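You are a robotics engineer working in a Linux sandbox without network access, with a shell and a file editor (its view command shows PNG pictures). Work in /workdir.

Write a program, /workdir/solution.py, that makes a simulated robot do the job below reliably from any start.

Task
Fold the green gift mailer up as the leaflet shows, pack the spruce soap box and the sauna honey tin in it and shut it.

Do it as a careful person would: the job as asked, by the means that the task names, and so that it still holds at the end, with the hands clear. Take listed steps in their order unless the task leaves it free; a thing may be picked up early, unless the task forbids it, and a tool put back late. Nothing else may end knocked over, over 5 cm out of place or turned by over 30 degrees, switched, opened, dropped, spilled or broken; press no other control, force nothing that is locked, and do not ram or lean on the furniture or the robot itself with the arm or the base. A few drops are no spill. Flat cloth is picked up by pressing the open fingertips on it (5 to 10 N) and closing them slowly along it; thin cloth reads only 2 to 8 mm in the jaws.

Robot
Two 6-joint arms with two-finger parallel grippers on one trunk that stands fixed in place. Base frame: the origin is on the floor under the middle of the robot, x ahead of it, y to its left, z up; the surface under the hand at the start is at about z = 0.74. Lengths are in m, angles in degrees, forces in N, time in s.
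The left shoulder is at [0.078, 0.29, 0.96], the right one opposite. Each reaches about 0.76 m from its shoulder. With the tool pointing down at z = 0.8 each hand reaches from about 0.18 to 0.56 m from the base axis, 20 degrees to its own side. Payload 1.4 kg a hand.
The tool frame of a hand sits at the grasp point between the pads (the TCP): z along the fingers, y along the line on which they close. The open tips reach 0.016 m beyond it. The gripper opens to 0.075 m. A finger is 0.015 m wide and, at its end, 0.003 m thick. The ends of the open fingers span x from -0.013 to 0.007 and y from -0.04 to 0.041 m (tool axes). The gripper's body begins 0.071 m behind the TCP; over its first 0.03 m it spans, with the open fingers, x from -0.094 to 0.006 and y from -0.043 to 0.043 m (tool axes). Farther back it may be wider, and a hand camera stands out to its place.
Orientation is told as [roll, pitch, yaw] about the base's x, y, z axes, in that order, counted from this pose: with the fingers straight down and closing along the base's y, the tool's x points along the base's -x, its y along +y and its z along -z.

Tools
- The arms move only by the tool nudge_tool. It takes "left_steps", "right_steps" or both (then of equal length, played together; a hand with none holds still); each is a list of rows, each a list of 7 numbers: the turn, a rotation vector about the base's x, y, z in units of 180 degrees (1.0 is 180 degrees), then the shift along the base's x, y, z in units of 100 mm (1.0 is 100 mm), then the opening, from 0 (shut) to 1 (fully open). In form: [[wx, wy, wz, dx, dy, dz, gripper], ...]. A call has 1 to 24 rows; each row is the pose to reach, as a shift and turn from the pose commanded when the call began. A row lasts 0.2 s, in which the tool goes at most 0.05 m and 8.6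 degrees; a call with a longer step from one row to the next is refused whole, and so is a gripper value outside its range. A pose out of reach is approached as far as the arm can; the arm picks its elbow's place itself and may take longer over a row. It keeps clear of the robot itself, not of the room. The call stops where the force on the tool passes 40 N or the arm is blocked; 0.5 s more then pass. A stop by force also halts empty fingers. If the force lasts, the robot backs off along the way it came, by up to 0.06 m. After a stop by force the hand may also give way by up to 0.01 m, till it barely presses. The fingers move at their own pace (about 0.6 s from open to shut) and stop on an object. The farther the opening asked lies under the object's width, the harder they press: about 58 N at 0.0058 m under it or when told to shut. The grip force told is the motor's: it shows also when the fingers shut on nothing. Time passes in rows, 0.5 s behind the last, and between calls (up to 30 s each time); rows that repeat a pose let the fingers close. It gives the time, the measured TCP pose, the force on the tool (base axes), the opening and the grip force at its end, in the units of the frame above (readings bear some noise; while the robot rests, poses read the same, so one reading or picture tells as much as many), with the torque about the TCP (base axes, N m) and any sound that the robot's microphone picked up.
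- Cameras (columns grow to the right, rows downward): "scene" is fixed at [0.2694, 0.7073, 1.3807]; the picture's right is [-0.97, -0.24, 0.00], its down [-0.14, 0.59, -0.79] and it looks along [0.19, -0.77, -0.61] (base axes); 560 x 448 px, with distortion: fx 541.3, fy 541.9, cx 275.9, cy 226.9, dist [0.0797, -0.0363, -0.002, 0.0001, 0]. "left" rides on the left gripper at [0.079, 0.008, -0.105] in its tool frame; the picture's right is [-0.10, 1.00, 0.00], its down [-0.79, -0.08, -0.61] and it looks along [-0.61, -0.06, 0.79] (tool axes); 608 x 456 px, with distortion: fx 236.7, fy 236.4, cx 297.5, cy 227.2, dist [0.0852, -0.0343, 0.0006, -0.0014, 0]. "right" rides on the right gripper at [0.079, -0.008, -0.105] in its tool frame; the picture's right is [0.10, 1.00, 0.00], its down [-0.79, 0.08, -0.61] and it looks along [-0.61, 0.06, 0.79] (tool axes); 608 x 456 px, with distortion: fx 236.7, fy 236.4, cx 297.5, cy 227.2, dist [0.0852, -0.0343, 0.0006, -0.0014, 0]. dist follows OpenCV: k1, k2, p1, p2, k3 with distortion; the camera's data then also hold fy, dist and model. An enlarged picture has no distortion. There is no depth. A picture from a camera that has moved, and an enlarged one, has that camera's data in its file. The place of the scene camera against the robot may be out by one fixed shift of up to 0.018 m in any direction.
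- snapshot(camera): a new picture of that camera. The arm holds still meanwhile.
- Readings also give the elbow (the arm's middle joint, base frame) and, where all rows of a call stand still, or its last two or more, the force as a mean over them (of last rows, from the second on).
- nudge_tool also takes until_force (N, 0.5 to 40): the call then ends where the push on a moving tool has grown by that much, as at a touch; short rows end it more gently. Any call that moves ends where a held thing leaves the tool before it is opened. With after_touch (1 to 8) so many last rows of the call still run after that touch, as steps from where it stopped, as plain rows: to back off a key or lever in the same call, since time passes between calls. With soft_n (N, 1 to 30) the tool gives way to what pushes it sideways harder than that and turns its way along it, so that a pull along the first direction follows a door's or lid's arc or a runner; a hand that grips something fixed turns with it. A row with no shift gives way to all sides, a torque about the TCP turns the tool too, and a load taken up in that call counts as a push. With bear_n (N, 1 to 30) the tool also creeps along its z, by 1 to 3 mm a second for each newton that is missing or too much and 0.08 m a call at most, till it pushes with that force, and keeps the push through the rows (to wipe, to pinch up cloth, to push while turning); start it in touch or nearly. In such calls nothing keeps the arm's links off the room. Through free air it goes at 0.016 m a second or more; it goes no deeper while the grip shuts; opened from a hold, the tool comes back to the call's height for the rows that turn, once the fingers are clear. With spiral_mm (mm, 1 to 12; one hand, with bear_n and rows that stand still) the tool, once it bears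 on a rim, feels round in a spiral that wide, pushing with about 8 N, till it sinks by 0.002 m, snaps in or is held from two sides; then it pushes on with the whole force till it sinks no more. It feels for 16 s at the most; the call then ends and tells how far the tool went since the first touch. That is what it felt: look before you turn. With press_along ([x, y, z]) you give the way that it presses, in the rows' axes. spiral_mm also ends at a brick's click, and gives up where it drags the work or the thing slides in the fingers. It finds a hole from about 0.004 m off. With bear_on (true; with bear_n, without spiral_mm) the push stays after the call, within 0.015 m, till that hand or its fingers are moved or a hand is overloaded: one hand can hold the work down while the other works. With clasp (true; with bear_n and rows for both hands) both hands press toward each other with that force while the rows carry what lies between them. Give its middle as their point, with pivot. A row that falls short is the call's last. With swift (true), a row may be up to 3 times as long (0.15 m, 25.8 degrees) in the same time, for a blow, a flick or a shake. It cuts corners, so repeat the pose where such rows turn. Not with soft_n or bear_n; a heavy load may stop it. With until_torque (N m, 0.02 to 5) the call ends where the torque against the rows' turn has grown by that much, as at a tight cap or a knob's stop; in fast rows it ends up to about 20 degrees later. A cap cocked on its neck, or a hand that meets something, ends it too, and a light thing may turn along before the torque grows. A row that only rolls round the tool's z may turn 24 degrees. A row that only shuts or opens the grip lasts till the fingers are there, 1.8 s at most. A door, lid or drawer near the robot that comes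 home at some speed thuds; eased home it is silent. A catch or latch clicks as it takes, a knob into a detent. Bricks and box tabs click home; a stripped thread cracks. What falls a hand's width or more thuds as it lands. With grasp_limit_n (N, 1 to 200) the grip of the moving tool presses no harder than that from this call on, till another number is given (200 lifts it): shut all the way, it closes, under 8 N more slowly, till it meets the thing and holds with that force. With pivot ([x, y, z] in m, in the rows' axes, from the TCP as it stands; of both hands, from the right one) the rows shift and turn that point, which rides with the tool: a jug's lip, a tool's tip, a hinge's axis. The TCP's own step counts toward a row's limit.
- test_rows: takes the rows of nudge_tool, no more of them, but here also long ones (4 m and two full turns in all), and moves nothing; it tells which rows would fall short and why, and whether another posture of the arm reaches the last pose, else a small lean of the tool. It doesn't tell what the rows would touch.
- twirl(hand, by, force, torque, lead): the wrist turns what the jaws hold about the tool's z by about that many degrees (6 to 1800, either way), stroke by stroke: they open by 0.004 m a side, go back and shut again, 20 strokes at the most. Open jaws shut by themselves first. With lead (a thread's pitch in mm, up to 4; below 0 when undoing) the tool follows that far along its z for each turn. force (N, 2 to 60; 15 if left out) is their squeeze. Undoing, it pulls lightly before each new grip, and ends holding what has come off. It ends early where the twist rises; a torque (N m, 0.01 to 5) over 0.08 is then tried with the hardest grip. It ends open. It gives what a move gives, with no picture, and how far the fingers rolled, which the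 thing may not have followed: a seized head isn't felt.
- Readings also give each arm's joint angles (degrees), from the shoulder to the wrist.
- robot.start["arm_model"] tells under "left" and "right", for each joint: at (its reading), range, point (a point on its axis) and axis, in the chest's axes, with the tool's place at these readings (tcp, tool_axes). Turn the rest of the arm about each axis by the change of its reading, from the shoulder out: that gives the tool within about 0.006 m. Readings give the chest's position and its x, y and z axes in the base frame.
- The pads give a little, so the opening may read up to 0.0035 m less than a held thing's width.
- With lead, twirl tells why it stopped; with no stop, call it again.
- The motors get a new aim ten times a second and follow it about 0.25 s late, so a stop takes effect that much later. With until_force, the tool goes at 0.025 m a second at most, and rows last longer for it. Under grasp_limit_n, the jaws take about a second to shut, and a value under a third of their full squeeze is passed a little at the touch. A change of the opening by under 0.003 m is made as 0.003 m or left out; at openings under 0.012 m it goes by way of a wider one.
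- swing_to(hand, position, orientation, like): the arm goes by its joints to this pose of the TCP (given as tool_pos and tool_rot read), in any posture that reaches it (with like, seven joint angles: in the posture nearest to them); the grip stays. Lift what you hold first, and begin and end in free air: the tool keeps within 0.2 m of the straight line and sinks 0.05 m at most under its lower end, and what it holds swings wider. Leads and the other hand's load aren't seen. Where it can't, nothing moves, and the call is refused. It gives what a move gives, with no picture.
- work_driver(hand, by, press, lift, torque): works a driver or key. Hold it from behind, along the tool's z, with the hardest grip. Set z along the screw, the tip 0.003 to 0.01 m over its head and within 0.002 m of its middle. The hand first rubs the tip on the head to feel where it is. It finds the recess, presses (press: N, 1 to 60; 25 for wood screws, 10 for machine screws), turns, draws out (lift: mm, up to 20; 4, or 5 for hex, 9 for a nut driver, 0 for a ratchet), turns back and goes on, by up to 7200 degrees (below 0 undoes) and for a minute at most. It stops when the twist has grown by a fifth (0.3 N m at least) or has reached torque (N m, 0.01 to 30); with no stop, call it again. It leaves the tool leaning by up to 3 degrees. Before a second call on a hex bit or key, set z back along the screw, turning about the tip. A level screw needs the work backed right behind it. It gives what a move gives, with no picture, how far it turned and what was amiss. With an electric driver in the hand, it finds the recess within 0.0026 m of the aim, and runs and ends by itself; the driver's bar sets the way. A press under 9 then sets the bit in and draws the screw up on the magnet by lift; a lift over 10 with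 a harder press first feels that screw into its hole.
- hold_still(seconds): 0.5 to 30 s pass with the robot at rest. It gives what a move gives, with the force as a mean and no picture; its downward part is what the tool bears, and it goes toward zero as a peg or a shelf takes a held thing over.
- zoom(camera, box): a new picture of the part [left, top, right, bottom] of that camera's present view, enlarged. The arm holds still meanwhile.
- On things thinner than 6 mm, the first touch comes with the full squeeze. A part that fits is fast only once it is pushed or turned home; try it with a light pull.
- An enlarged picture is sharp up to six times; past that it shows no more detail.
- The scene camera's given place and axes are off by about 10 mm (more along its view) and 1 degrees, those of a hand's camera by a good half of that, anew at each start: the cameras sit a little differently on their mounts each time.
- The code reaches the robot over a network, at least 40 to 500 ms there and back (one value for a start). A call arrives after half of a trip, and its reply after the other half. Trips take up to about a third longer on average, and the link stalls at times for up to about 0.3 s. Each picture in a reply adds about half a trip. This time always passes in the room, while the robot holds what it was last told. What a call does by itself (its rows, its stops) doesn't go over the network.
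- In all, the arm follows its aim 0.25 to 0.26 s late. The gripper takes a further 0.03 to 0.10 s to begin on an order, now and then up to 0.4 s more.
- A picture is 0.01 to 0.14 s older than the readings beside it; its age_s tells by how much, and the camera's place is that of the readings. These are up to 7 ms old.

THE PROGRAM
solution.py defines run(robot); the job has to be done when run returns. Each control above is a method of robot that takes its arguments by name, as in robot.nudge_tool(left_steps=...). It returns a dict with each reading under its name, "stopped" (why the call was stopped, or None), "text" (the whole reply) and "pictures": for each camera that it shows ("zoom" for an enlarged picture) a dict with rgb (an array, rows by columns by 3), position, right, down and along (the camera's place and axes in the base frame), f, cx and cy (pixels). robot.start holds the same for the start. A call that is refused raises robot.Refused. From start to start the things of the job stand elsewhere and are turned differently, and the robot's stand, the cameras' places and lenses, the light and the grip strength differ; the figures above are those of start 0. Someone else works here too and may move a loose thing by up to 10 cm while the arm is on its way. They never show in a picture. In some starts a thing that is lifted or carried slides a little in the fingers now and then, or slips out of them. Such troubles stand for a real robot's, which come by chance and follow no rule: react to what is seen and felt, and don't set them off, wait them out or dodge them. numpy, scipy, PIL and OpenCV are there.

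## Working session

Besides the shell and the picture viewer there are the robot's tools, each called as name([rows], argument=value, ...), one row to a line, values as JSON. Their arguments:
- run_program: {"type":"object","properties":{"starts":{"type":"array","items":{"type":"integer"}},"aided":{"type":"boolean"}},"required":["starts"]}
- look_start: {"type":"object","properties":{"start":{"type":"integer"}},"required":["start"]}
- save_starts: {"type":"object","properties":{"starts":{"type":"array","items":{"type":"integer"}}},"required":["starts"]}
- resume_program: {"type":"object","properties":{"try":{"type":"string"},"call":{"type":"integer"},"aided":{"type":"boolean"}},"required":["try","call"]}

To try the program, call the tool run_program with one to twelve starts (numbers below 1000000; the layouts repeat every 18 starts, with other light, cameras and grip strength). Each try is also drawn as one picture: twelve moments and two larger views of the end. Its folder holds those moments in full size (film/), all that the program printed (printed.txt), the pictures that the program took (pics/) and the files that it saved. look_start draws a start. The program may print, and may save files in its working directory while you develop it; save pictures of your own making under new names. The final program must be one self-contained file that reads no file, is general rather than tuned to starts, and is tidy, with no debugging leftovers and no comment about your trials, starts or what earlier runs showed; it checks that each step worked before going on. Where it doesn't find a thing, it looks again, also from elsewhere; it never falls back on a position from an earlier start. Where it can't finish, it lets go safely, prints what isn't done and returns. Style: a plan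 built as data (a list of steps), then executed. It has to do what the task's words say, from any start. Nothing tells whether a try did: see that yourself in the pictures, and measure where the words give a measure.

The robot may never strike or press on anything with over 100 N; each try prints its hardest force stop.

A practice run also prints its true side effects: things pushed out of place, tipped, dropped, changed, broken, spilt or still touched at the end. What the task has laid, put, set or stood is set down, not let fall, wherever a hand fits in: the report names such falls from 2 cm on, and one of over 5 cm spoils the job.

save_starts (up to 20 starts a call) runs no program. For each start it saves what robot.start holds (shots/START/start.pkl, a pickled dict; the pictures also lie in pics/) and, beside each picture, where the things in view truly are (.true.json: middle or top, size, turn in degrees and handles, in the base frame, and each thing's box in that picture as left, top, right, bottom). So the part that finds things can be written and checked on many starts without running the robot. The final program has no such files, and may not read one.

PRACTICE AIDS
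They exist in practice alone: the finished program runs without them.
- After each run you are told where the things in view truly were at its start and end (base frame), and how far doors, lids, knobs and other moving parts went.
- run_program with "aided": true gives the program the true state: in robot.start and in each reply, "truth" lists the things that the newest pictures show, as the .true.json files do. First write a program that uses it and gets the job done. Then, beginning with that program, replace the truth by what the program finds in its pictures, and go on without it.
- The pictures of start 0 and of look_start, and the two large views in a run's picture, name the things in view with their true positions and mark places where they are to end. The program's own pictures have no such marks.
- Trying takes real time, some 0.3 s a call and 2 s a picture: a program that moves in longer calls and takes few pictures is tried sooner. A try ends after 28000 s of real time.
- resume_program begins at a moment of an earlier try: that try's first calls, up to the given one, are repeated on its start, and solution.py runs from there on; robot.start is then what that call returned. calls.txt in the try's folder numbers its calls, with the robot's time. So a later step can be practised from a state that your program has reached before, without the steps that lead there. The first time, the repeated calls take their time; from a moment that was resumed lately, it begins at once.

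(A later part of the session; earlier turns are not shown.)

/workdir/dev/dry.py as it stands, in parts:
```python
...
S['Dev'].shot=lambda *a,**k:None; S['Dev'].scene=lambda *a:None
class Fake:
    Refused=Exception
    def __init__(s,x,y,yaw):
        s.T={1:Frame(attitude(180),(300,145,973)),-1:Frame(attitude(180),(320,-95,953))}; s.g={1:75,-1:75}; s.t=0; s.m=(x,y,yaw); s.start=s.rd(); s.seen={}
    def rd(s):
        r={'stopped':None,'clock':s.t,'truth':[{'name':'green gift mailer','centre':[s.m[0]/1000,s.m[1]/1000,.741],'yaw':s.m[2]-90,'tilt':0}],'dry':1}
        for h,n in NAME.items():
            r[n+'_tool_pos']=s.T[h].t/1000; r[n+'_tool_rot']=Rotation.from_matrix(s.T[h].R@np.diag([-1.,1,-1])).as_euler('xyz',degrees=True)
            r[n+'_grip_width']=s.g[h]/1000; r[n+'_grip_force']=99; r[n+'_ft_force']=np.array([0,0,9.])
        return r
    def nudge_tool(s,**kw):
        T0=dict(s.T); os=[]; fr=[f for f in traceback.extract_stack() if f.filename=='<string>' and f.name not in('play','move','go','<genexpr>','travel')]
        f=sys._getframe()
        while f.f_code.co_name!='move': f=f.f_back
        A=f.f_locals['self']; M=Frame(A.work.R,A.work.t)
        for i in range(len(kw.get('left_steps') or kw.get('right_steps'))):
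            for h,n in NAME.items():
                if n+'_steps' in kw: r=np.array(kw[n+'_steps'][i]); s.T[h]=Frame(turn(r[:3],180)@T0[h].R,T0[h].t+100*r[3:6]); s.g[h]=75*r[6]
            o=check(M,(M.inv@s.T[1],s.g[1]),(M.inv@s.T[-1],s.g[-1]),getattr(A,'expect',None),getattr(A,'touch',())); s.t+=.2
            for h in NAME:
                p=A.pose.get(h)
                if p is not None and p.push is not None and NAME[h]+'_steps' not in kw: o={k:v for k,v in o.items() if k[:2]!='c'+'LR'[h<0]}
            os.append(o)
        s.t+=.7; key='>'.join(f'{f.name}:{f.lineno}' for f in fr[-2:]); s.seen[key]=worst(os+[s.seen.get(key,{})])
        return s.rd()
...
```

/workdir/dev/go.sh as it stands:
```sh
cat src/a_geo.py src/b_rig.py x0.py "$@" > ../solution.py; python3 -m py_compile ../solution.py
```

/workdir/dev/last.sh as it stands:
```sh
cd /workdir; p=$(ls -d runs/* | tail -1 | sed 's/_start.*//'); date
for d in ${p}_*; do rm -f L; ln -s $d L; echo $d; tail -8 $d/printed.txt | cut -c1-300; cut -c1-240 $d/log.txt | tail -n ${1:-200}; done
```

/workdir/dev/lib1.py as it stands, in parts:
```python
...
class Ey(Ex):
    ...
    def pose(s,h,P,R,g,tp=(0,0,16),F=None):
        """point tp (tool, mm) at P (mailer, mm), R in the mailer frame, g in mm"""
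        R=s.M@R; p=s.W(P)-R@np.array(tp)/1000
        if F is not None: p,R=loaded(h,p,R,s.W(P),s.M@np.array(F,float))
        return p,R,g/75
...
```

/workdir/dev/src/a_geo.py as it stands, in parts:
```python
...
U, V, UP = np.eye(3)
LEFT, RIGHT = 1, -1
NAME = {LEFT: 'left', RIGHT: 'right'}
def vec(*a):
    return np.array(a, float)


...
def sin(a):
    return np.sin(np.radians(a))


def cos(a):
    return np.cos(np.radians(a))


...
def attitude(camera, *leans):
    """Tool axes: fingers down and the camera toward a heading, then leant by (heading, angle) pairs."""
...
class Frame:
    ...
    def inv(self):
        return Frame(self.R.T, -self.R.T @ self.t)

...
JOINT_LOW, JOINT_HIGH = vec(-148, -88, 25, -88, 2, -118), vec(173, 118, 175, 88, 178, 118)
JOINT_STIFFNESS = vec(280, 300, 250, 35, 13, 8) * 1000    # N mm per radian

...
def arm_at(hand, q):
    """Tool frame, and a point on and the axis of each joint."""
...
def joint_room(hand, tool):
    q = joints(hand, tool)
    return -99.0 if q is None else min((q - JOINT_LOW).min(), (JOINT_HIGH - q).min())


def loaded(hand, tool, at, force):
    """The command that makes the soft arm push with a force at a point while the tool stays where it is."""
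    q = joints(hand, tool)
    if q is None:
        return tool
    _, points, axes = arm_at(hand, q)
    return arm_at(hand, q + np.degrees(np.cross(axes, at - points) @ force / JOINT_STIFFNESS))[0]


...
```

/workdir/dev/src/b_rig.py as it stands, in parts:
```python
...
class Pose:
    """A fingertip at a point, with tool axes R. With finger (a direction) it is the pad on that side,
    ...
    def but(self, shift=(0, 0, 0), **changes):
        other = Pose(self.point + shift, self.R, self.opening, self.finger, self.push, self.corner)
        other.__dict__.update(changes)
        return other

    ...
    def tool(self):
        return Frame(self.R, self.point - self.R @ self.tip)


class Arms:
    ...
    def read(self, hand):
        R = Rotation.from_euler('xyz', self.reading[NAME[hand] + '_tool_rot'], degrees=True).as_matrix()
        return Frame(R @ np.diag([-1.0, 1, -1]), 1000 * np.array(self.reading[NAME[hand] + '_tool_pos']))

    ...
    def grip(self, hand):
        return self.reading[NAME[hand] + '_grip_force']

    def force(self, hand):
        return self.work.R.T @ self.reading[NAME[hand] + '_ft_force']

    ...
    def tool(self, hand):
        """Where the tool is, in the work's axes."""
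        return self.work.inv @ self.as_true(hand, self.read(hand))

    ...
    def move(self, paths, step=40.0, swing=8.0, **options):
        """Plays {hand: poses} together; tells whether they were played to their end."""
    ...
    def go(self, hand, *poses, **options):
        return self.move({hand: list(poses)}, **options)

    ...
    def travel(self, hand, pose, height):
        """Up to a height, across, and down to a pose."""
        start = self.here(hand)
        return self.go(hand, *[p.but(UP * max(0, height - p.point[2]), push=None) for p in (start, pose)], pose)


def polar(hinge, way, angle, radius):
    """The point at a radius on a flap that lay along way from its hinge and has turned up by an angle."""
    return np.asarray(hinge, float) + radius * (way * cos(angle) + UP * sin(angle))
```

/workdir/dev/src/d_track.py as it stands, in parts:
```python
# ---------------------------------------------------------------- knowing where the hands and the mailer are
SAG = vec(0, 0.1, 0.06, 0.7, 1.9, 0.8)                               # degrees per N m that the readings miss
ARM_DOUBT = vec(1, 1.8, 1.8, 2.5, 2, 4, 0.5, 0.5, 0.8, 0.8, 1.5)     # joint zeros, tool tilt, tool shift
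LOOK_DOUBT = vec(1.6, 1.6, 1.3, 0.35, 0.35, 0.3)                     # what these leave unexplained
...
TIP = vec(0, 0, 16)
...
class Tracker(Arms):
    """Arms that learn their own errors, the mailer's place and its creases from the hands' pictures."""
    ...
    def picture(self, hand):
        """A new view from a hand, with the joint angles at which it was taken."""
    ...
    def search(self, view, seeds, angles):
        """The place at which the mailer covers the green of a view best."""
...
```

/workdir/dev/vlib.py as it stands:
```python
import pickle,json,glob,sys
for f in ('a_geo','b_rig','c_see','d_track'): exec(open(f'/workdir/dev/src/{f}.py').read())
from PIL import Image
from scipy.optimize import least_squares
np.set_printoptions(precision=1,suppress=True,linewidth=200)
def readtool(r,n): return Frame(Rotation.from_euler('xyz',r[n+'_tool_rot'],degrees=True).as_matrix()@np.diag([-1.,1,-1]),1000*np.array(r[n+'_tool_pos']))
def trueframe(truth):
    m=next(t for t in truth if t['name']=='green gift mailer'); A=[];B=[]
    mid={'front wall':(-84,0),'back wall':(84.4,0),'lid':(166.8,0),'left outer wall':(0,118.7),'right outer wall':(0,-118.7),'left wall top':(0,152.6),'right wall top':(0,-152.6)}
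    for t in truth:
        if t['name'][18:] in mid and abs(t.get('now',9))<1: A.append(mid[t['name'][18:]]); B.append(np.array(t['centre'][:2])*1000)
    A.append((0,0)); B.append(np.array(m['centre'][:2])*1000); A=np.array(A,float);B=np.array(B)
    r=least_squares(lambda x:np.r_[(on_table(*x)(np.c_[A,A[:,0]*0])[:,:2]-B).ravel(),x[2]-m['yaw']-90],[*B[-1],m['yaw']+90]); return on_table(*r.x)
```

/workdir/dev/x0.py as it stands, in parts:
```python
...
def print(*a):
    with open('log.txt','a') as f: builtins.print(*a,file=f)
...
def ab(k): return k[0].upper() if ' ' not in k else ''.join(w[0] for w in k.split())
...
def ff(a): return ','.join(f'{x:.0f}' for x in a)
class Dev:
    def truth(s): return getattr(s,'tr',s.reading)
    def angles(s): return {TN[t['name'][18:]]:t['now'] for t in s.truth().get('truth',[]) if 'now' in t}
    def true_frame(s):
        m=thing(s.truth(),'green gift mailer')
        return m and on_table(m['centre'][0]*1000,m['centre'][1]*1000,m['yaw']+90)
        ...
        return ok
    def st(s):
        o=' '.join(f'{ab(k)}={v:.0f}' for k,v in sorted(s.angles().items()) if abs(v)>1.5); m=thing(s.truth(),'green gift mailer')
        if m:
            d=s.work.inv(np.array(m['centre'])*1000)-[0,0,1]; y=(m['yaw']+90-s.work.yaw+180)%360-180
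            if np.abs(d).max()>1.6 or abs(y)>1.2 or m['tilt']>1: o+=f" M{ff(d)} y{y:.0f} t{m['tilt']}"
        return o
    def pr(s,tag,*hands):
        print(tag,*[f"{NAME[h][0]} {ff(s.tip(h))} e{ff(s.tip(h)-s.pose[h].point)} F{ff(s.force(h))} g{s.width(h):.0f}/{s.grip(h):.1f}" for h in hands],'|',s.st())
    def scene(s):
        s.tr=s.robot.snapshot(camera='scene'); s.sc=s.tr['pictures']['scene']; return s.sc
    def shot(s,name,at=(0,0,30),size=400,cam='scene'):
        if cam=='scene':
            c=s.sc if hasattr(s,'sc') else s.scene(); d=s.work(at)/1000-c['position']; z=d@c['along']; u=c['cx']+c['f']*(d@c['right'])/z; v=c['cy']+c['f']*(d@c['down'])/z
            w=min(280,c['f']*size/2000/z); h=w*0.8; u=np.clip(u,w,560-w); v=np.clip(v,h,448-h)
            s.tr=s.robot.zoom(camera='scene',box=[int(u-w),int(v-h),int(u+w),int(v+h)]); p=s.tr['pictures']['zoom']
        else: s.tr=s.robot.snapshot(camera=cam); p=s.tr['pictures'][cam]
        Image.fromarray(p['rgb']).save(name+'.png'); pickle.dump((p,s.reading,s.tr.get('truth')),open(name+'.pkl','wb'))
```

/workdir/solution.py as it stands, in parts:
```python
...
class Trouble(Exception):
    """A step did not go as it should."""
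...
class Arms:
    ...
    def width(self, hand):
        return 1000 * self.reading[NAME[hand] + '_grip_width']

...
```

```bash
cd /workdir/dev; cat > v5.py <<'E'
exec(open('vlib.py').read()); import time
class Rb:
    def __init__(s,st): s.start=st
    def snapshot(s,camera): return s.start
for k in range(18):
  st=pickle.load(open(f"../shots/{k}/start.pkl",'rb')); W=trueframe(json.load(open(f"../shots/{k}/pics/000_scene.true.json"))['things'])
  T=Tracker(Rb(st)); T.state[22:]=(330,-130,0); T.look(-1,200); a=T.share; T.look(1,0.5)
  print(k,round(a,2),round(T.share,2),T.state[22:]-[*W.t[:2],W.yaw],len(T.mount_errors[1]),len(T.mount_errors[-1]),end=' | ')
E
python3 v5.py
python3 - <<'E'
s=open('src/a_geo.py').read()
s=s.replace("JOINT_STIFFNESS = vec(280, 300, 250, 35, 13, 8) * 1000    # N mm per radian","SAG = vec(0, 0.1, 0.06, 0.7, 1.9, 0.8)                      # degrees per N m that the readings miss\nGIVE = SAG + np.degrees(1 / vec(280, 300, 250, 35, 13, 8))  # degrees per N m in all")
s=s.replace("return arm_at(hand, q + np.degrees(np.cross(axes, at - points) @ force / JOINT_STIFFNESS))[0]","return arm_at(hand, q + GIVE * (np.cross(axes, at - points) @ force) / 1000)[0]")
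open('src/a_geo.py','w').write(s)
s=open('src/d_track.py').read()
s=s.replace("SAG = vec(0, 0.1, 0.06, 0.7, 1.9, 0.8)                               # degrees per N m that the readings miss\n","")
open('src/d_track.py','w').write(s)
s=open('dry.py').read()
s=s.replace("class Fake:","""def _init(self,robot):
    S['Arms'].__init__(self,robot); self.state=np.zeros(25); self.state[22:]=robot.m; self.work=S['on_table'](*robot.m); self.angles={}; self.share=1; self.rest={h:np.zeros(6) for h in NAME}
Tk=S['Tracker']; Tk.__init__=_init; Tk.as_true=Tk.as_read=lambda s,h,t:t; Tk.look=lambda *a,**k:True; S['Dev'].look=Tk.look
_ld=S['loaded']; S['loaded']=lambda h,t,at,F:(FJ.append(joint_room(h,_ld(h,t,at,F))),t)[1]; FJ=[]
class Fake:""").replace("getattr(A,'expect',None)","getattr(A,'expect',A.angles)").replace("            os.append(o)","            if FJ: o['jload']=min(FJ); FJ.clear()\n            os.append(o)")
s=s.replace("""            for h in NAME:
                p=A.pose.get(h)
                if p is not None and p.push is not None and NAME[h]+'_steps' not in kw: o={k:v for k,v in o.items() if k[:2]!='c'+'LR'[h<0]}
""","")
open('dry.py','w').write(s)
s=open('x0.py').read()
s=s.replace("def angles(s): return","def true_angles(s): return").replace("s.angles().items()","s.true_angles().items()")
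s=s.replace("    def st(s):","""    def picture(s,hand):
        r=s.robot; s.tr=r.snapshot(camera=NAME[hand]); p=s.tr['pictures'][NAME[hand]]; s.nl=getattr(s,'nl',0)+1
        pickle.dump((hand,p,s.reading,s.tr.get('truth'),{k:getattr(s,k) for k in('state','doubt','rest','mount_errors','angles')}),open(f'look{s.nl:02d}.pkl','wb'))
        class R: snapshot=staticmethod(lambda camera:s.tr)
        s.robot=R
        try: return super().picture(hand)
        finally: s.robot=r
    def look(s,hand,moved=3.,**k):
        w=s.work; a=s.tool(hand)(TIP); ok=super().look(hand,moved,**k)
        if not ok or s.share<.75 or k or np.linalg.norm(s.tool(hand)(TIP)-a)>5: print(f'   look{s.nl} {NAME[hand][0]} {s.share:.2f} d{ff(s.tool(hand)(TIP)-a)}',*[f"{ab(n.replace('_',' '))}={s.angles.get(n.replace('_',' '),0):.0f}" for n in k],'|',s.st())
        m=s.true_frame()
        if m: s.ref=m
        return ok
    def st(s):""")
s=s.replace("d=s.work.inv(np.array(m['centre'])*1000)-[0,0,1]; y=(m['yaw']+90-s.work.yaw+180)%360-180","w=getattr(s,'ref',s.work); d=w.inv(np.array(m['centre'])*1000)-[0,0,1]; y=(m['yaw']+90-w.yaw+180)%360-180")
open('x0.py','w').write(s)
E
echo 'cat src/a_geo.py src/b_rig.py src/c_see.py src/d_track.py x0.py "$@" > ../solution.py; python3 -m py_compile ../solution.py' > go.sh
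cat > x1.py <<'E'
class X(Dev,Tracker):
    def begin(s):
        if 'dry' not in s.reading: s.state[22:]=(330,-130,0)
        s.look(RIGHT,200); s.look(LEFT,.5)
        s.move({h:Pose(s.work.inv((300,260*h,900)),attitude(140*h),70) for h in NAME}); s.look(RIGHT,.5); s.look(LEFT,.5)
    def hold(s,h,P,R,F=22,hi=100):
        s.travel(h,Pose(np.array(P)+20*UP,R),hi); s.look(h,1); s.go(h,Pose(P,R),Pose(P,R,push=-F*UP),step=8); s.pr('hold',h)
    def catch(s,h,E,way,R,load,hi=80,g=40,corner=0):
        """E: the edge point on the table; way: from the hinge to the edge"""
        p=Pose(E+way*8,R,g,way,corner=corner); s.travel(h,p.but(18*UP),hi); s.look(h,2); s.scene()
        s.go(h,p.but(-1*UP),step=8); s.pr('table',h); f=load+3; z=-1.
        for k in range(6):
            z-=np.clip((6-s.force(h)[2])/3,-1,2)
            s.go(h,p.but(z*UP-way*8,push=-way*f),step=8); s.pr(f'push{k} {f:.1f} {z:.1f}',h)
            if s.grip(h)>load*0.5 and s.force(h)[2]>2: break
            f+=np.clip(load*1.1-2*s.grip(h),0,3)
        return p,z,f
E
cat > e7.py <<'E'
def run(robot):
    b=X(robot); b.begin(); L,R=LEFT,RIGHT; b.touch=('front','back')
    b.hold(R,(80,-15,3),attitude(-110,(-80,32)),22)
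    A=attitude(90,(180,12)); p,z0,f=b.catch(L,vec(-114,55,0),-U,A,6); H=vec(54,55,0); b.expect=None
    b.go(L,*[p.but(point=polar(H,-U,a,168),push=U*f*cos(a)) for a in (1,2,4,8,16,24,30)]); b.pr('arc',L)
    if b.grip(L)<1: return
    A=attitude(90,(180,12),(90,10)); p=p.but(R=A)
    for a,r in [(45,155),(60,143),(70,140)]:
        b.go(L,p.but(point=polar(H,-U,a,r),push=U*3)); b.pr(f'a{a}',L)
    p=b.pose[L].but(push=None); b.go(L,*[p.but(opening=g) for g in (30,20,10,0,0)]); b.pr('pinch',L)
    b.shot('a1')
    q=b.pose[R].but(push=None); b.go(R,q.but((0,-15,30)),q.but((0,-150,100)))
    b.go(L,*[Pose(polar(H,-U,a,108)+UP*32,attitude(90,(180,t),(90,10))) for a,t in [(50,8),(25,4),(10,0),(0,0)]]); b.pr('low',L)
    b.shot('a2'); b.angles.update(front=90,back=30); b.look(R,10,front=10,back=15,lid=5)
    b.hold(R,(15,-58,3),attitude(-110,(-80,32)),27,hi=90); b.scene()
    H=vec(-54,65,1.5); p=Pose(polar(H,-U,85,45),attitude(90,(90,18)),40,-U)
    b.go(L,p.but(opening=20),p); b.pr('open',L)
    for a in (95,115,135,155,175,190):
        b.go(L,p.but(point=polar(H,-U,a,45),push=5*vec(sin(a),0,cos(a)))); b.pr(f'over{a}',L)
    b.shot('a3')
    for a in (150,120,90,60):
        b.go(L,p.but(point=polar(H,-U,a,45))); b.pr(f'back{a}',L)
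    for a in (100,120,140):
        b.go(L,p.but(point=polar(H,-U,a,45),push=4*vec(sin(a),0,cos(a)))); b.pr(f'again{a}',L)
    b.go(L,p,p.but(UP*40)); b.pr('off',L)
    p=p.but(finger=U,opening=60); b.go(L,p.but(point=polar(H,-U,110,90)),p.but(point=polar(H,-U,110,45)))
    for a in (75,55,35,70,105):
        b.go(L,p.but(point=polar(H,-U,a,45))); b.pr(f'rev{a}',L)
E
sh go.sh x1.py e7.py; echo; python3 dry.py 351 -133 -16
```

```text
0 0.9 0.96 [ 0.8 -5.3  0.5] 1 1 | 1 0.98 0.99 [-6.6 -8.4 -2. ] 0 1 | 2 0.86 0.0 [ 6.9 -6.2  1.6] 1 1 | 3 0.9 0.0 [ 0.3 -3.3 -1.1] 0 1 | 4 0.93 0.98 [-11.9  -0.1  -2.3] 1 1 | 5 0.89 0.99 [13.5 -5.5 -1.1] 0 1 | 6 0.88 0.97 [-4.6 -5.1 -0.7] 1 1 | 7 0.95 0.95 [-2.7  2.5 -2.8] 1 1 | 8 0.94 0.98 [-6.2 -7.9 -0.5] 1 1 | 9 0.94 0.98 [-0.2 -4.   0. ] 0 1 | 10 0.87 0.98 [-5.2 -0.5  1.3] 0 1 | 11 0.84 0.99 [ 2.6 -0.5  0.9] 1 1 | 12 0.95 0.98 [-5.4 -1.6  0.7] 1 1 | 13 0.88 0.99 [ 7.5 -2.7  1.8] 1 1 | 14 0.86 0.98 [-0.9 -6.1  0.3] 1 1 | 15 0.92 0.99 [-4.1 -3.4 -0.6] 0 1 | 16 0.96 0.97 [-31.9  12.1  -5. ] 1 1 | 17 0.97 0.86 [-7.1 -1.8 -0.8] 0 1 | 
run:681 hh=8
run:684 hh=11
run:686 hh=10
run:687 hh=12
time 46
```

run_program(starts=[13], aided=true)

```text
start 13: the program ran to its end; ended at 54 s after 52 calls; force stops 1, the hardest at 43 N; side effects: gift box is still touched; picture: runs/026_start13/film.png
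truly, at the start (base frame, m): green gift mailer middle [0.351, -0.133, 0.741], turned -106.0 degrees; spruce soap box middle [0.27, 0.183, 0.753], turned -91.0 degrees; green gift mailer inside top [0.355, -0.134, 0.743], turned -106.0 degrees; sauna honey tin middle [0.363, 0.175, 0.753], turned -101.0 degrees; green gift mailer front wall middle [0.27, -0.11, 0.741], turned to 0.0 degrees (shut 90.0, open 0.0); green gift mailer left front ear middle [0.3, -0.006, 0.741], turned to -0.0 degrees (shut 90.0, open 0.0); green gift mailer left outer wall middle [0.383, -0.018, 0.741], turned to -0.0 degrees (shut 90.0, open 0.0); green gift mailer back wall middle [0.432, -0.156, 0.741], turned to -0.0 degrees (shut 90.0, open 0.0); green gift mailer right front ear middle [0.241, -0.215, 0.741], turned to -0.0 degrees (shut 90.0, open 0.0); green gift mailer right outer wall middle [0.318, -0.247, 0.741], turned to -0.0 degrees (shut 90.0, open 0.0); green gift mailer left wall top middle [0.392, 0.014, 0.741], turned to 0.0 degrees (shut 90.0, open 0.0); green gift mailer left back ear middle [0.46, -0.051, 0.741], turned to 0.0 degrees (shut 90.0, open 0.0); small order tray middle [0.315, 0.179, 0.745], turned -95.0 degrees; green gift mailer right wall top middle [0.309, -0.28, 0.741], turned to 0.0 degrees (shut 90.0, open 0.0); green gift mailer right back ear middle [0.401, -0.26, 0.741], turned to 0.0 degrees (shut 90.0, open 0.0); green gift mailer left inner wall middle [0.401, 0.046, 0.741], turned to 0.0 degrees (shut 90.0, open 0.0)
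truly, at the end (base frame, m): green gift mailer middle [0.349, -0.141, 0.741], turned -106.0 degrees; spruce soap box middle [0.27, 0.183, 0.753], turned -91.0 degrees; green gift mailer inside top [0.353, -0.142, 0.743], turned -106.0 degrees; sauna honey tin middle [0.363, 0.175, 0.753], turned -101.0 degrees; green gift mailer right outer wall middle [0.317, -0.256, 0.742], turned to 0.6 degrees (shut 90.0, open 0.0); green gift mailer left front ear middle [0.3, -0.014, 0.749], turned to -0.0 degrees (shut 90.0, open 0.0); green gift mailer right back ear middle [0.399, -0.268, 0.747], turned to 0.5 degrees (shut 90.0, open 0.0); green gift mailer right wall top middle [0.307, -0.288, 0.742], turned to -0.0 degrees (shut 90.0, open 0.0); green gift mailer back wall middle [0.43, -0.164, 0.747], turned to 11.3 degrees (shut 90.0, open 0.0); green gift mailer front wall middle [0.269, -0.118, 0.75], turned to 15.9 degrees (shut 90.0, open 0.0); green gift mailer left outer wall middle [0.382, -0.027, 0.742], turned to 0.5 degrees (shut 90.0, open 0.0); green gift mailer right front ear middle [0.241, -0.223, 0.749], turned to -0.0 degrees (shut 90.0, open 0.0); green gift mailer left wall top middle [0.391, 0.006, 0.742], turned to -0.0 degrees (shut 90.0, open 0.0); green gift mailer right inner wall middle [0.298, -0.32, 0.743], turned to -0.0 degrees (shut 90.0, open 0.0); green gift mailer left inner wall middle [0.4, 0.038, 0.742], turned to -0.0 degrees (shut 90.0, open 0.0); green gift mailer right lid wing middle [0.481, -0.282, 0.764], turned to 0.1 degrees (shut 90.0, open 0.0)
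truly, parts that move: green gift mailer front wall turns from 90 (shut) to 0 (open) degrees: 0 at the start, 0 to 15.9 on the way, 15.9 at the end; green gift mailer left front ear turns from 90 (shut) to 0 (open) degrees: -0 at the start, -0 to -0 on the way, -0 at the end; green gift mailer left outer wall turns from 90 (shut) to 0 (open) degrees: -0 at the start, -0 to 4.5 on the way, 0.5 at the end; green gift mailer back wall turns from 90 (shut) to 0 (open) degrees: -0 at the start, -0 to 44.1 on the way, 11.3 at the end; green gift mailer right front ear turns from 90 (shut) to 0 (open) degrees: -0 at the start, -0 to -0 on the way, -0 at the end; green gift mailer right outer wall turns from 90 (shut) to 0 (open) degrees: -0 at the start, -0 to 5.8 on the way, 0.6 at the end; green gift mailer left wall top turns from 90 (shut) to 0 (open) degrees: 0 at the start, 0 to 0 on the way, -0 at the end; green gift mailer left back ear turns from 90 (shut) to 0 (open) degrees: 0 at the start, 0 to 0 on the way, 0 at the end
```

```bash
cd /workdir/dev; sh last.sh
```

```text
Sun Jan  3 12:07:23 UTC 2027
runs/026_start13
   look1 r 0.89 d-354,126,-734 |  M-10,-3,0 y-3 t0
   look5 r 0.93 d-6,4,2 | 
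hold r 71,-19,-1 e-9,-4,-4 F1,-2,33 g0/45.7 | 
   look6 l 0.90 d-5,6,1 | 
table l -126,58,2 e-4,3,3 F-4,3,9 g40/0.5 | 
push0 9.0 -0.1 l -112,63,5 e2,8,5 F-11,3,2 g41/4.4 | 
push1 9.0 -1.6 l -112,63,5 e2,8,6 F-11,5,2 g41/3.9 | 
push2 9.0 -3.0 l -111,64,4 e3,9,7 F-10,1,0 g41/3.4 | 
push3 9.0 -4.9 l -111,64,3 e3,9,8 F-10,3,3 g41/3.4 | 
arc l -87,66,87 e4,11,3 F-6,1,-0 g41/3.2 | B=27 F=9 lo=4 ro=4 M6,1,25 y0 t27
a45 l -72,67,108 e-16,12,-2 F-6,-1,2 g41/3.4 | B=35 F=9 lo=4 ro=5 M10,1,32 y0 t35
a60 l -47,69,128 e-30,14,4 F-14,3,9 g41/4.7 | B=44 F=15 lo=4 ro=6 M16,1,38 y0 t44
a70 l 9,60,134 e3,5,3 F-3,2,-1 g40/0.0 | B=10 F=16 lo=2 ro=2 M1,1,10 y0 t10
pinch l 6,57,129 e0,2,-2 F4,-4,-0 g0/45.8 | B=10 F=16 lo=2 ro=2 M1,1,10 y0 t10
low l -55,59,34 e-1,4,2 F0,1,0 g0/45.4 | B=10 F=16 M2,-8,10 y0 t11
   look7 r 0.24 d0,0,0 F=90 B=30 L=0 | B=10 F=16 M2,-8,10 y0 t11
   look8 r 0.21 d0,0,0 | B=10 F=16 M0,0,10 y0 t11
   ! stopped in row 9 (right hand): the force on the tool passed its limit at 43 N (the reading []
hold r 11,-58,7 e-4,0,4 F2,0,5 g0/0.0 | B=11 F=16
open l -58,69,49 e-0,4,3 F-4,3,1 g40/0.1 | B=11 F=16
over95 l -34,69,51 e16,4,5 F-4,3,0 g40/0.1 | B=11 F=16
over115 l -16,70,46 e19,5,3 F-4,2,1 g40/0.0 | B=11 F=16
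over135 l -6,71,34 e16,6,0 F-4,2,-0 g40/0.1 | B=11 F=16
over155 l -5,74,18 e8,9,-2 F-6,3,0 g40/0.0 | B=11 F=16
over175 l -11,75,3 e-1,10,-2 F-3,2,3 g40/0.3 | B=11 F=16
over190 l -13,74,0 e-3,9,7 F1,1,21 g40/0.0 | B=11 F=16
back150 l -12,68,23 e3,3,-1 F2,-1,-1 g40/0.1 | B=11 F=16 M-2,-1,0 y0 t0
back120 l -30,69,39 e1,4,-1 F3,-2,-0 g40/0.1 | B=11 F=16 M-2,-1,0 y0 t0
back90 l -56,71,46 e-2,6,-0 F4,-2,-0 g40/0.1 | B=11 F=16 M-2,-1,0 y0 t0
back60 l -80,69,41 e-4,4,0 F3,-2,-1 g40/0.1 | B=11 F=16 M-2,-1,0 y0 t0
again100 l -29,66,51 e17,1,5 F-2,1,-0 g40/0.1 | B=11 F=16 M-2,-1,0 y0 t0
again120 l -16,69,44 e15,4,4 F-4,3,1 g40/0.1 | B=11 F=16 M-2,-1,0 y0 t0
again140 l -8,72,31 e11,7,1 F-5,3,1 g40/0.1 | B=11 F=16 M-2,-1,0 y0 t0
off l -52,66,84 e6,1,-2 F1,-1,-1 g40/0.0 | B=11 F=16 M-2,-1,0 y0 t0
rev75 l -68,69,46 e-2,4,1 F3,-2,-2 g60/0.0 | B=11 F=16 M-2,-1,0 y0 t0
rev55 l -82,69,39 e-2,4,1 F2,-3,-2 g60/0.0 | B=11 F=16 M-2,-1,0 y0 t0
rev35 l -93,70,28 e-2,5,1 F2,-2,-2 g60/0.0 | B=11 F=16 M-2,-1,0 y0 t0
rev70 l -65,63,49 e4,-2,5 F-2,2,1 g60/0.2 | B=11 F=16 M-2,-1,0 y0 t0
rev105 l -39,66,49 e4,1,4 F-3,2,1 g60/0.1 | B=11 F=16 M-2,-1,0 y0 t0
```

```bash
cd /workdir/dev; cat >> x0.py <<'E'
    def ckpt(s,name):
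        pickle.dump({k:v for k,v in s.__dict__.items() if k not in('robot','tr','sc')}|{'reading':{k:v for k,v in s.reading.items() if k!='pictures'}},open(f'ck_{name}.pkl','wb')) if 'dry' not in s.reading else 0
        print(f'== ckpt {name} call {getattr(s.robot,"n",0)} t={s.reading["clock"]}')
class Count:
    def __init__(s,r,n=0): s.r=r; s.n=n; s.start=r.start; s.Refused=r.Refused; s.m=getattr(r,'m',None)
    def __getattr__(s,k):
        def f(**a): s.n+=1; return getattr(s.r,k)(**a)
        return f
class _P(pickle.Pickler):
    def reducer_override(s,o):
        if type(o).__name__ in('Frame','Pose','View'): return dict,([('__c',type(o).__name__),*o.__dict__.items()],)
        return NotImplemented
pickle.dump=lambda o,f:_P(f).dump(o)
def revive(o):
    if isinstance(o,dict):
        d={k:revive(v) for k,v in o.items() if k!='__c'}
        if '__c' not in o: return d
        x=object.__new__(globals()[o['__c']]); x.__dict__=d; return x
    return type(o)(map(revive,o)) if isinstance(o,(list,tuple)) else o
def stages(cls,robot,todo):
    ck=globals().get('CK'); names=[f.__name__ for f in todo]
    if ck and 'dry' not in robot.start:
        import base64; b=object.__new__(cls); b.__dict__=revive(pickle.loads(base64.b64decode(ck[2]))); b.robot=Count(robot,ck[1]); todo=todo[names.index(ck[0])+1:]
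    else: b=cls(Count(robot))
    try:
        for f in todo: f(b); b.ckpt(f.__name__)
    except Trouble as e: print('TROUBLE',e); b.shot('trouble')
E
cat > res.sh <<'E'
# sh res.sh rundir stage : append checkpoint to solution.py
python3 - "$@" <<'P'
import sys,base64,re
d='/workdir/runs/'+sys.argv[1]; n=int(re.search(rf'== ckpt {sys.argv[2]} call (\d+)',open(d+'/log.txt').read())[1])
open('/workdir/solution.py','a').write(f"\nCK=({sys.argv[2]!r},{n},{base64.b64encode(open(f'{d}/ck_{sys.argv[2]}.pkl','rb').read())!r})\n"); print(sys.argv[1],'call',n)
P
E
cat > x1.py <<'E'
L,R=LEFT,RIGHT
class X(Dev,Tracker):
    def need(s,ok,why):
        if not ok and 'dry' not in s.reading: raise Trouble(why)
    def hold(s,h,P,A,F=22,hi=100,g=0,**loose):
        low=min((A@vec(x,y*(g/2+3),0))[2] for x in(-8,7) for y in(-1,1)); p=Pose(np.array(P)-low*UP,A,g)
        s.travel(h,p.but(20*UP),hi); s.look(h,2,**loose); f=F*0.7; s.go(h,p,p.but(push=-f*UP),step=8)
        for _ in range(3):
            if abs(s.force(h)[2]-F)<4 or 'dry' in s.reading: break
            f+=0.7*(F-s.force(h)[2]); s.go(h,p.but(push=-f*UP))
        s.pr('hold',h)
    def catch(s,h,E,way,A,load,hi=80,g=40,corner=0):
        p=Pose(E+way*6,A,g,way,corner=corner); s.travel(h,p.but(18*UP),hi); s.look(h,2); s.scene()
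        s.go(h,p.but(-1*UP),step=8); f=load+2; z=-3.
        for k in range(5):
            s.go(h,p.but(z*UP-way*6,push=-way*f),step=8)
            if s.grip(h)>load*0.45 and s.force(h)[2]>2: break
            f+=np.clip(load*1.1-2*s.grip(h),0,3); z-=np.clip((6-s.force(h)[2])/3,-1,2)
        s.pr(f'push{k} {f:.1f} {z:.1f}',h)
        return p,f
def begin(b):
    if 'dry' not in b.reading: b.state[22:]=(330,-130,0)
    b.look(R,200); b.look(L,.5)
    b.move({h:Pose(b.work.inv((300,260*h,900)),attitude(140*h),70) for h in NAME}); b.look(R,.5); b.look(L,.5)
def first(b):
    b.touch=('front','back')
    b.hold(R,(82,-15,3),attitude(-110,(-80,32)),26)
    A=attitude(90,(180,12)); p,f=b.catch(L,vec(-114,50,0),-U,A,6); H=vec(54,50,0); b.expect=None
    b.go(L,*[p.but(point=polar(H,-U,a,168),push=(U*cos(a)-UP*sin(a))*(f-2)+1.5*vec(sin(a),0,cos(a))) for a in (1,2,4,8,16,24,32,40,48,56)]); b.pr('arc',L)
    b.need(b.grip(L)>1,'slipped')
    b.go(L,*[p.but(point=polar(H,-U,a,r)) for a,r in [(48,160),(40,163),(30,168),(20,178)]],Pose((-122,50,30),A,66,-U)); b.pr('down',L)
def second(b):
    A=attitude(90,(180,12),(90,8)); H=vec(54,50,0); p=Pose(H,A,66,-U)
    for a in (25,40,55,72):
        b.go(L,p.but(point=polar(H,-U,a,168)+A[:,2]*22,push=U*3,opening=66 if a<50 else 40)); b.pr(f'a{a}',L)
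    b.need(b.grip(L)>.4,'not hooked')
    p=b.pose[L].but(push=None); b.go(L,*[p.but(opening=g) for g in (30,20,10,0,0)]); b.pr('pinch',L)
    b.need(b.width(L)>.8,'no pinch')
    q=b.pose[R].but(push=None); b.go(R,q.but((0,-15,30)),q.but((0,-150,100)))
    b.go(L,*[Pose(polar(H,-U,a,108)+UP*36,attitude(90,(180,t),(90,8))) for a,t in [(50,8),(25,4),(10,0),(0,0)]]); b.pr('low',L)
    b.shot('a2'); b.angles.update(front=90,back=30); b.need(b.look(R,10,front=10,back=15,lid=5),'lost')
def over(b):
    b.hold(R,(15,-58,3),attitude(-110,(-80,32)),27,hi=90); b.scene()
    H=vec(-54,65,1.5); p=Pose(polar(H,-U,85,45),attitude(90,(90,18)),40,-U)
    b.go(L,p.but(opening=20),p); b.pr('open',L)
    for a in (95,115,135,155,175,190):
        b.go(L,p.but(point=polar(H,-U,a,45),push=5*vec(sin(a),0,cos(a)))); b.pr(f'over{a}',L)
    b.shot('a3')
    for a in (150,120,90,60):
        b.go(L,p.but(point=polar(H,-U,a,45))); b.pr(f'back{a}',L)
    b.go(L,p,p.but(UP*40)); b.pr('off',L)
def rev(b):
    H=vec(-54,65,1.5); p=Pose(polar(H,-U,85,45),attitude(90,(90,18)),40,-U); b.go(L,p)
    for a in (100,120,140):
        b.go(L,p.but(point=polar(H,-U,a,45),push=4*vec(sin(a),0,cos(a)))); b.pr(f'again{a}',L)
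    b.go(L,p,p.but(UP*40))
    p=p.but(finger=U,opening=60); b.go(L,p.but(point=polar(H,-U,110,90)),p.but(point=polar(H,-U,110,45)))
    for a in (70,50,30,70,110):
        b.go(L,p.but(point=polar(H,-U,a,45))); b.pr(f'rev{a}',L)
E
echo 'def run(robot): stages(X,robot,[begin,first,second,over,rev])' > e7.py; sh go.sh x1.py e7.py; python3 dry.py 351 -133 -16
```

```text
first:701>f:652 guard=13
over:717>f:652 hh=17
over:719>f:652 hh=7
over:722>f:652 hh=9
over:723>f:652 hh=17
rev:725>f:652 hh=17
rev:727>f:652 hh=11
rev:728>f:652 hh=11
time 51
```

run_program(starts=[13], aided=true)

```text
start 13: the program ran to its end; ended at 57 s after 53 calls; force stops 0; side effects: gift box is still touched; picture: runs/027_start13/film.png
truly, at the start (base frame, m): green gift mailer middle [0.351, -0.133, 0.741], turned -106.0 degrees; spruce soap box middle [0.27, 0.183, 0.753], turned -91.0 degrees; green gift mailer inside top [0.355, -0.134, 0.743], turned -106.0 degrees; sauna honey tin middle [0.363, 0.175, 0.753], turned -101.0 degrees; green gift mailer front wall middle [0.27, -0.11, 0.741], turned to 0.0 degrees (shut 90.0, open 0.0); green gift mailer left front ear middle [0.3, -0.006, 0.741], turned to -0.0 degrees (shut 90.0, open 0.0); green gift mailer left outer wall middle [0.383, -0.018, 0.741], turned to -0.0 degrees (shut 90.0, open 0.0); green gift mailer back wall middle [0.432, -0.156, 0.741], turned to -0.0 degrees (shut 90.0, open 0.0); green gift mailer right front ear middle [0.241, -0.215, 0.741], turned to -0.0 degrees (shut 90.0, open 0.0); green gift mailer right outer wall middle [0.318, -0.247, 0.741], turned to -0.0 degrees (shut 90.0, open 0.0); green gift mailer left wall top middle [0.392, 0.014, 0.741], turned to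 0.0 degrees (shut 90.0, open 0.0); green gift mailer left back ear middle [0.46, -0.051, 0.741], turned to 0.0 degrees (shut 90.0, open 0.0); small order tray middle [0.315, 0.179, 0.745], turned -95.0 degrees; green gift mailer right wall top middle [0.309, -0.28, 0.741], turned to 0.0 degrees (shut 90.0, open 0.0); green gift mailer right back ear middle [0.401, -0.26, 0.741], turned to 0.0 degrees (shut 90.0, open 0.0); green gift mailer left inner wall middle [0.401, 0.046, 0.741], turned to 0.0 degrees (shut 90.0, open 0.0)
truly, at the end (base frame, m): green gift mailer middle [0.37, -0.137, 0.741], turned -109.0 degrees; spruce soap box middle [0.27, 0.183, 0.753], turned -91.0 degrees; green gift mailer inside top [0.374, -0.138, 0.743], turned -109.0 degrees; sauna honey tin middle [0.363, 0.175, 0.753], turned -101.0 degrees; green gift mailer left front ear middle [0.336, -0.014, 0.768], turned to -33.4 degrees (shut 90.0, open 0.0); green gift mailer right outer wall middle [0.331, -0.25, 0.742], turned to 0.0 degrees (shut 90.0, open 0.0); green gift mailer front wall middle [0.314, -0.118, 0.771], turned to 79.6 degrees (shut 90.0, open 0.0); green gift mailer right back ear middle [0.409, -0.266, 0.756], turned to 1.1 degrees (shut 90.0, open 0.0); green gift mailer right wall top middle [0.32, -0.282, 0.742], turned to -0.0 degrees (shut 90.0, open 0.0); green gift mailer back wall middle [0.446, -0.163, 0.757], turned to 29.9 degrees (shut 90.0, open 0.0); green gift mailer right front ear middle [0.267, -0.212, 0.768], turned to -34.9 degrees (shut 90.0, open 0.0); green gift mailer left outer wall middle [0.409, -0.025, 0.742], turned to 0.0 degrees (shut 90.0, open 0.0); green gift mailer right inner wall middle [0.309, -0.313, 0.742], turned to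 -0.0 degrees (shut 90.0, open 0.0); green gift mailer left wall top middle [0.42, 0.007, 0.742], turned to -0.0 degrees (shut 90.0, open 0.0); green gift mailer right lid wing middle [0.482, -0.281, 0.799], turned to 0.7 degrees (shut 90.0, open 0.0); green gift mailer left inner wall middle [0.431, 0.039, 0.742], turned to -0.0 degrees (shut 90.0, open 0.0)
truly, parts that move: green gift mailer front wall turns from 90 (shut) to 0 (open) degrees: 0 at the start, 0 to 161.6 on the way, 79.6 at the end; green gift mailer left front ear turns from 90 (shut) to 0 (open) degrees: -0 at the start, -78.9 to -0 on the way, -33.4 at the end; green gift mailer left outer wall turns from 90 (shut) to 0 (open) degrees: -0 at the start, -0 to 4.1 on the way, 0 at the end; green gift mailer back wall turns from 90 (shut) to 0 (open) degrees: -0 at the start, -0 to 77.1 on the way, 29.9 at the end; green gift mailer right front ear turns from 90 (shut) to 0 (open) degrees: -0 at the start, -78.9 to -0 on the way, -34.9 at the end; green gift mailer right outer wall turns from 90 (shut) to 0 (open) degrees: -0 at the start, -0 to 4.7 on the way, 0 at the end; green gift mailer left wall top turns from 90 (shut) to 0 (open) degrees: 0 at the start, 0 to 0 on the way, -0 at the end; green gift mailer left back ear turns from 90 (shut) to 0 (open) degrees: 0 at the start, -3.3 to 0 on the way, -0 at the end
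```

```bash
cd /workdir/dev; sh last.sh
```

```text
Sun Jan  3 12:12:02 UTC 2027
runs/027_start13
   look1 r 0.89 d-354,126,-734 |  M-10,-3,0 y-3 t0
   look3 r 0.93 d5,-2,-1 | 
== ckpt begin call 5 t=2.9
   look5 r 0.93 d-6,4,2 | 
hold r 77,-20,2 e-5,-5,-5 F-1,-0,29 g0/45.1 | 
   look6 l 0.90 d-3,6,1 | 
push1 8.0 -4.7 l -112,55,3 e2,5,7 F-7,-2,4 g41/4.0 | 
   ! None ['row 10 (row 10: the arm would meet the other arm; short by 0.013 m and 1.0 degrees)']
arc l -50,58,131 e-10,8,-8 F-7,5,1 g40/1.5 | B=47 F=8 lo=4 ro=3 M18,1,41 y0 t48
down l -116,49,32 e6,-1,2 F0,0,2 g66/0.0 | B=15 lo=3 ro=3 M3,1,15 y0 t15
== ckpt first call 16 t=19.6
a25 l -91,50,46 e3,3,-4 F-3,-1,-1 g67/1.7 | B=24 lo=4 ro=4 M5,1,22 y0 t24
a40 l -50,43,85 e20,-4,-1 F-2,0,-0 g66/0.8 | B=44 F=4 lo=4 ro=5 M16,2,38 y0 t44
a55 l -16,43,118 e22,-4,2 F-5,3,-2 g41/1.2 | B=58 F=6 lo=4 ro=2 M27,0,47 y0 t59
a72 l 28,43,141 e22,-4,3 F-6,2,-2 g41/0.7 | B=77 F=5 lbe=-3 lo=4 ro=2 M44,0,55 y0 t77
pinch l 15,45,134 e8,-2,-5 F4,-6,-1 g2/59.8 | B=70 F=6 lbe=-3 lo=3 ro=2 M37,0,52 y0 t71
low l -40,43,38 e14,-7,2 F-1,-1,3 g2/60.0 | B=31 F=82 M14,1,5 y-1 t4
   look7 r 0.76 d-11,-6,-2 F=84 B=27 L=-0 | B=31 F=82 M14,1,4 y-1 t4
== ckpt second call 25 t=29.2
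   ! None ['row 5 (row 5: the arm would meet the other arm; short by 0.008 m and 0.0 degrees)']
   look8 r 0.73 d-1,-1,0 | B=31 F=82 M0,0,4 y0 t4
hold r 15,-62,4 e-0,-4,-3 F-1,-1,25 g0/46.1 | B=31 F=86 M0,0,2 y0 t1
open l -56,62,44 e2,-3,-3 F-8,3,-1 g40/1.3 | B=30 F=86 M2,-0,0 y0 t0
over95 l -35,66,47 e15,1,0 F-4,2,0 g40/1.2 | B=30 F=97 M8,1,0 y-4 t0
over115 l -19,65,41 e16,0,-1 F-8,3,1 g40/1.8 | B=30 F=119 M9,2,0 y-4 t0
over135 l -9,65,33 e13,-0,-1 F-7,2,6 g40/1.5 | B=30 F=136 lfe=-2 rfe=-2 M9,2,0 y-4 t0
over155 l -6,65,27 e7,-0,6 F-6,3,18 g40/1.6 | B=30 F=142 lfe=-13 rfe=-13 M9,2,0 y-4 t0
over175 l -7,65,17 e2,-0,12 F-2,3,30 g40/0.8 | B=30 F=149 lfe=-32 rfe=-32 M9,2,0 y-4 t0
over190 l -6,63,5 e4,-2,12 F-1,2,31 g40/0.4 | B=30 F=162 lfe=-78 rfe=-78 M9,2,0 y-4 t0
back150 l -3,61,21 e12,-4,-3 F3,-1,3 g40/0.0 | B=30 F=156 lfe=-66 rfe=-66 M9,2,0 y-4 t0
back120 l -21,62,36 e10,-3,-4 F3,-2,0 g40/0.4 | B=30 F=124 lfe=-38 rfe=-38 M9,2,0 y-4 t0
back90 l -46,61,42 e8,-4,-4 F4,-3,-1 g40/0.1 | B=30 F=88 lfe=-38 rfe=-38 M9,2,0 y-4 t0
back60 l -70,61,37 e6,-4,-4 F4,-2,-1 g40/0.1 | B=30 F=85 lfe=-38 rfe=-38 M9,2,0 y-4 t0
off l -44,56,82 e14,-9,-4 F-0,-0,-2 g40/0.1 | B=30 F=86 lfe=-38 rfe=-38 M9,2,0 y-4 t0
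== ckpt over call 42 t=46.5
again100 l -28,62,47 e19,-3,1 F-6,2,-0 g40/0.7 | B=30 F=108 lfe=-38 rfe=-38 M9,2,0 y-4 t0
again120 l -13,62,39 e19,-3,-1 F-8,2,2 g40/0.7 | B=30 F=128 lfe=-38 rfe=-38 M9,2,0 y-4 t0
again140 l -3,62,29 e16,-3,-1 F-6,2,3 g40/0.6 | B=30 F=145 lfe=-38 rfe=-38 M9,2,0 y-4 t0
rev70 l -52,60,44 e17,-5,1 F4,-3,-1 g60/0.6 | B=30 F=79 lfe=-34 rfe=-34 M7,1,0 y-3 t0
rev50 l -54,59,42 e29,-6,6 F5,-0,1 g60/2.2 | B=30 F=79 lfe=-34 rfe=-34 M7,1,0 y-3 t0
rev30 l -55,57,35 e38,-8,11 F6,0,4 g60/3.1 | B=30 F=79 lfe=-33 rfe=-34 M6,1,0 y-3 t0
rev70 l -53,57,48 e16,-8,4 F-3,2,2 g60/0.0 | B=30 F=80 lfe=-33 rfe=-35 M5,1,0 y-2 t0
rev110 l -25,58,46 e13,-7,3 F-2,2,1 g60/0.0 | B=30 F=80 lfe=-33 rfe=-35 M5,1,0 y-2 t0
== ckpt rev call 53 t=56.6
```

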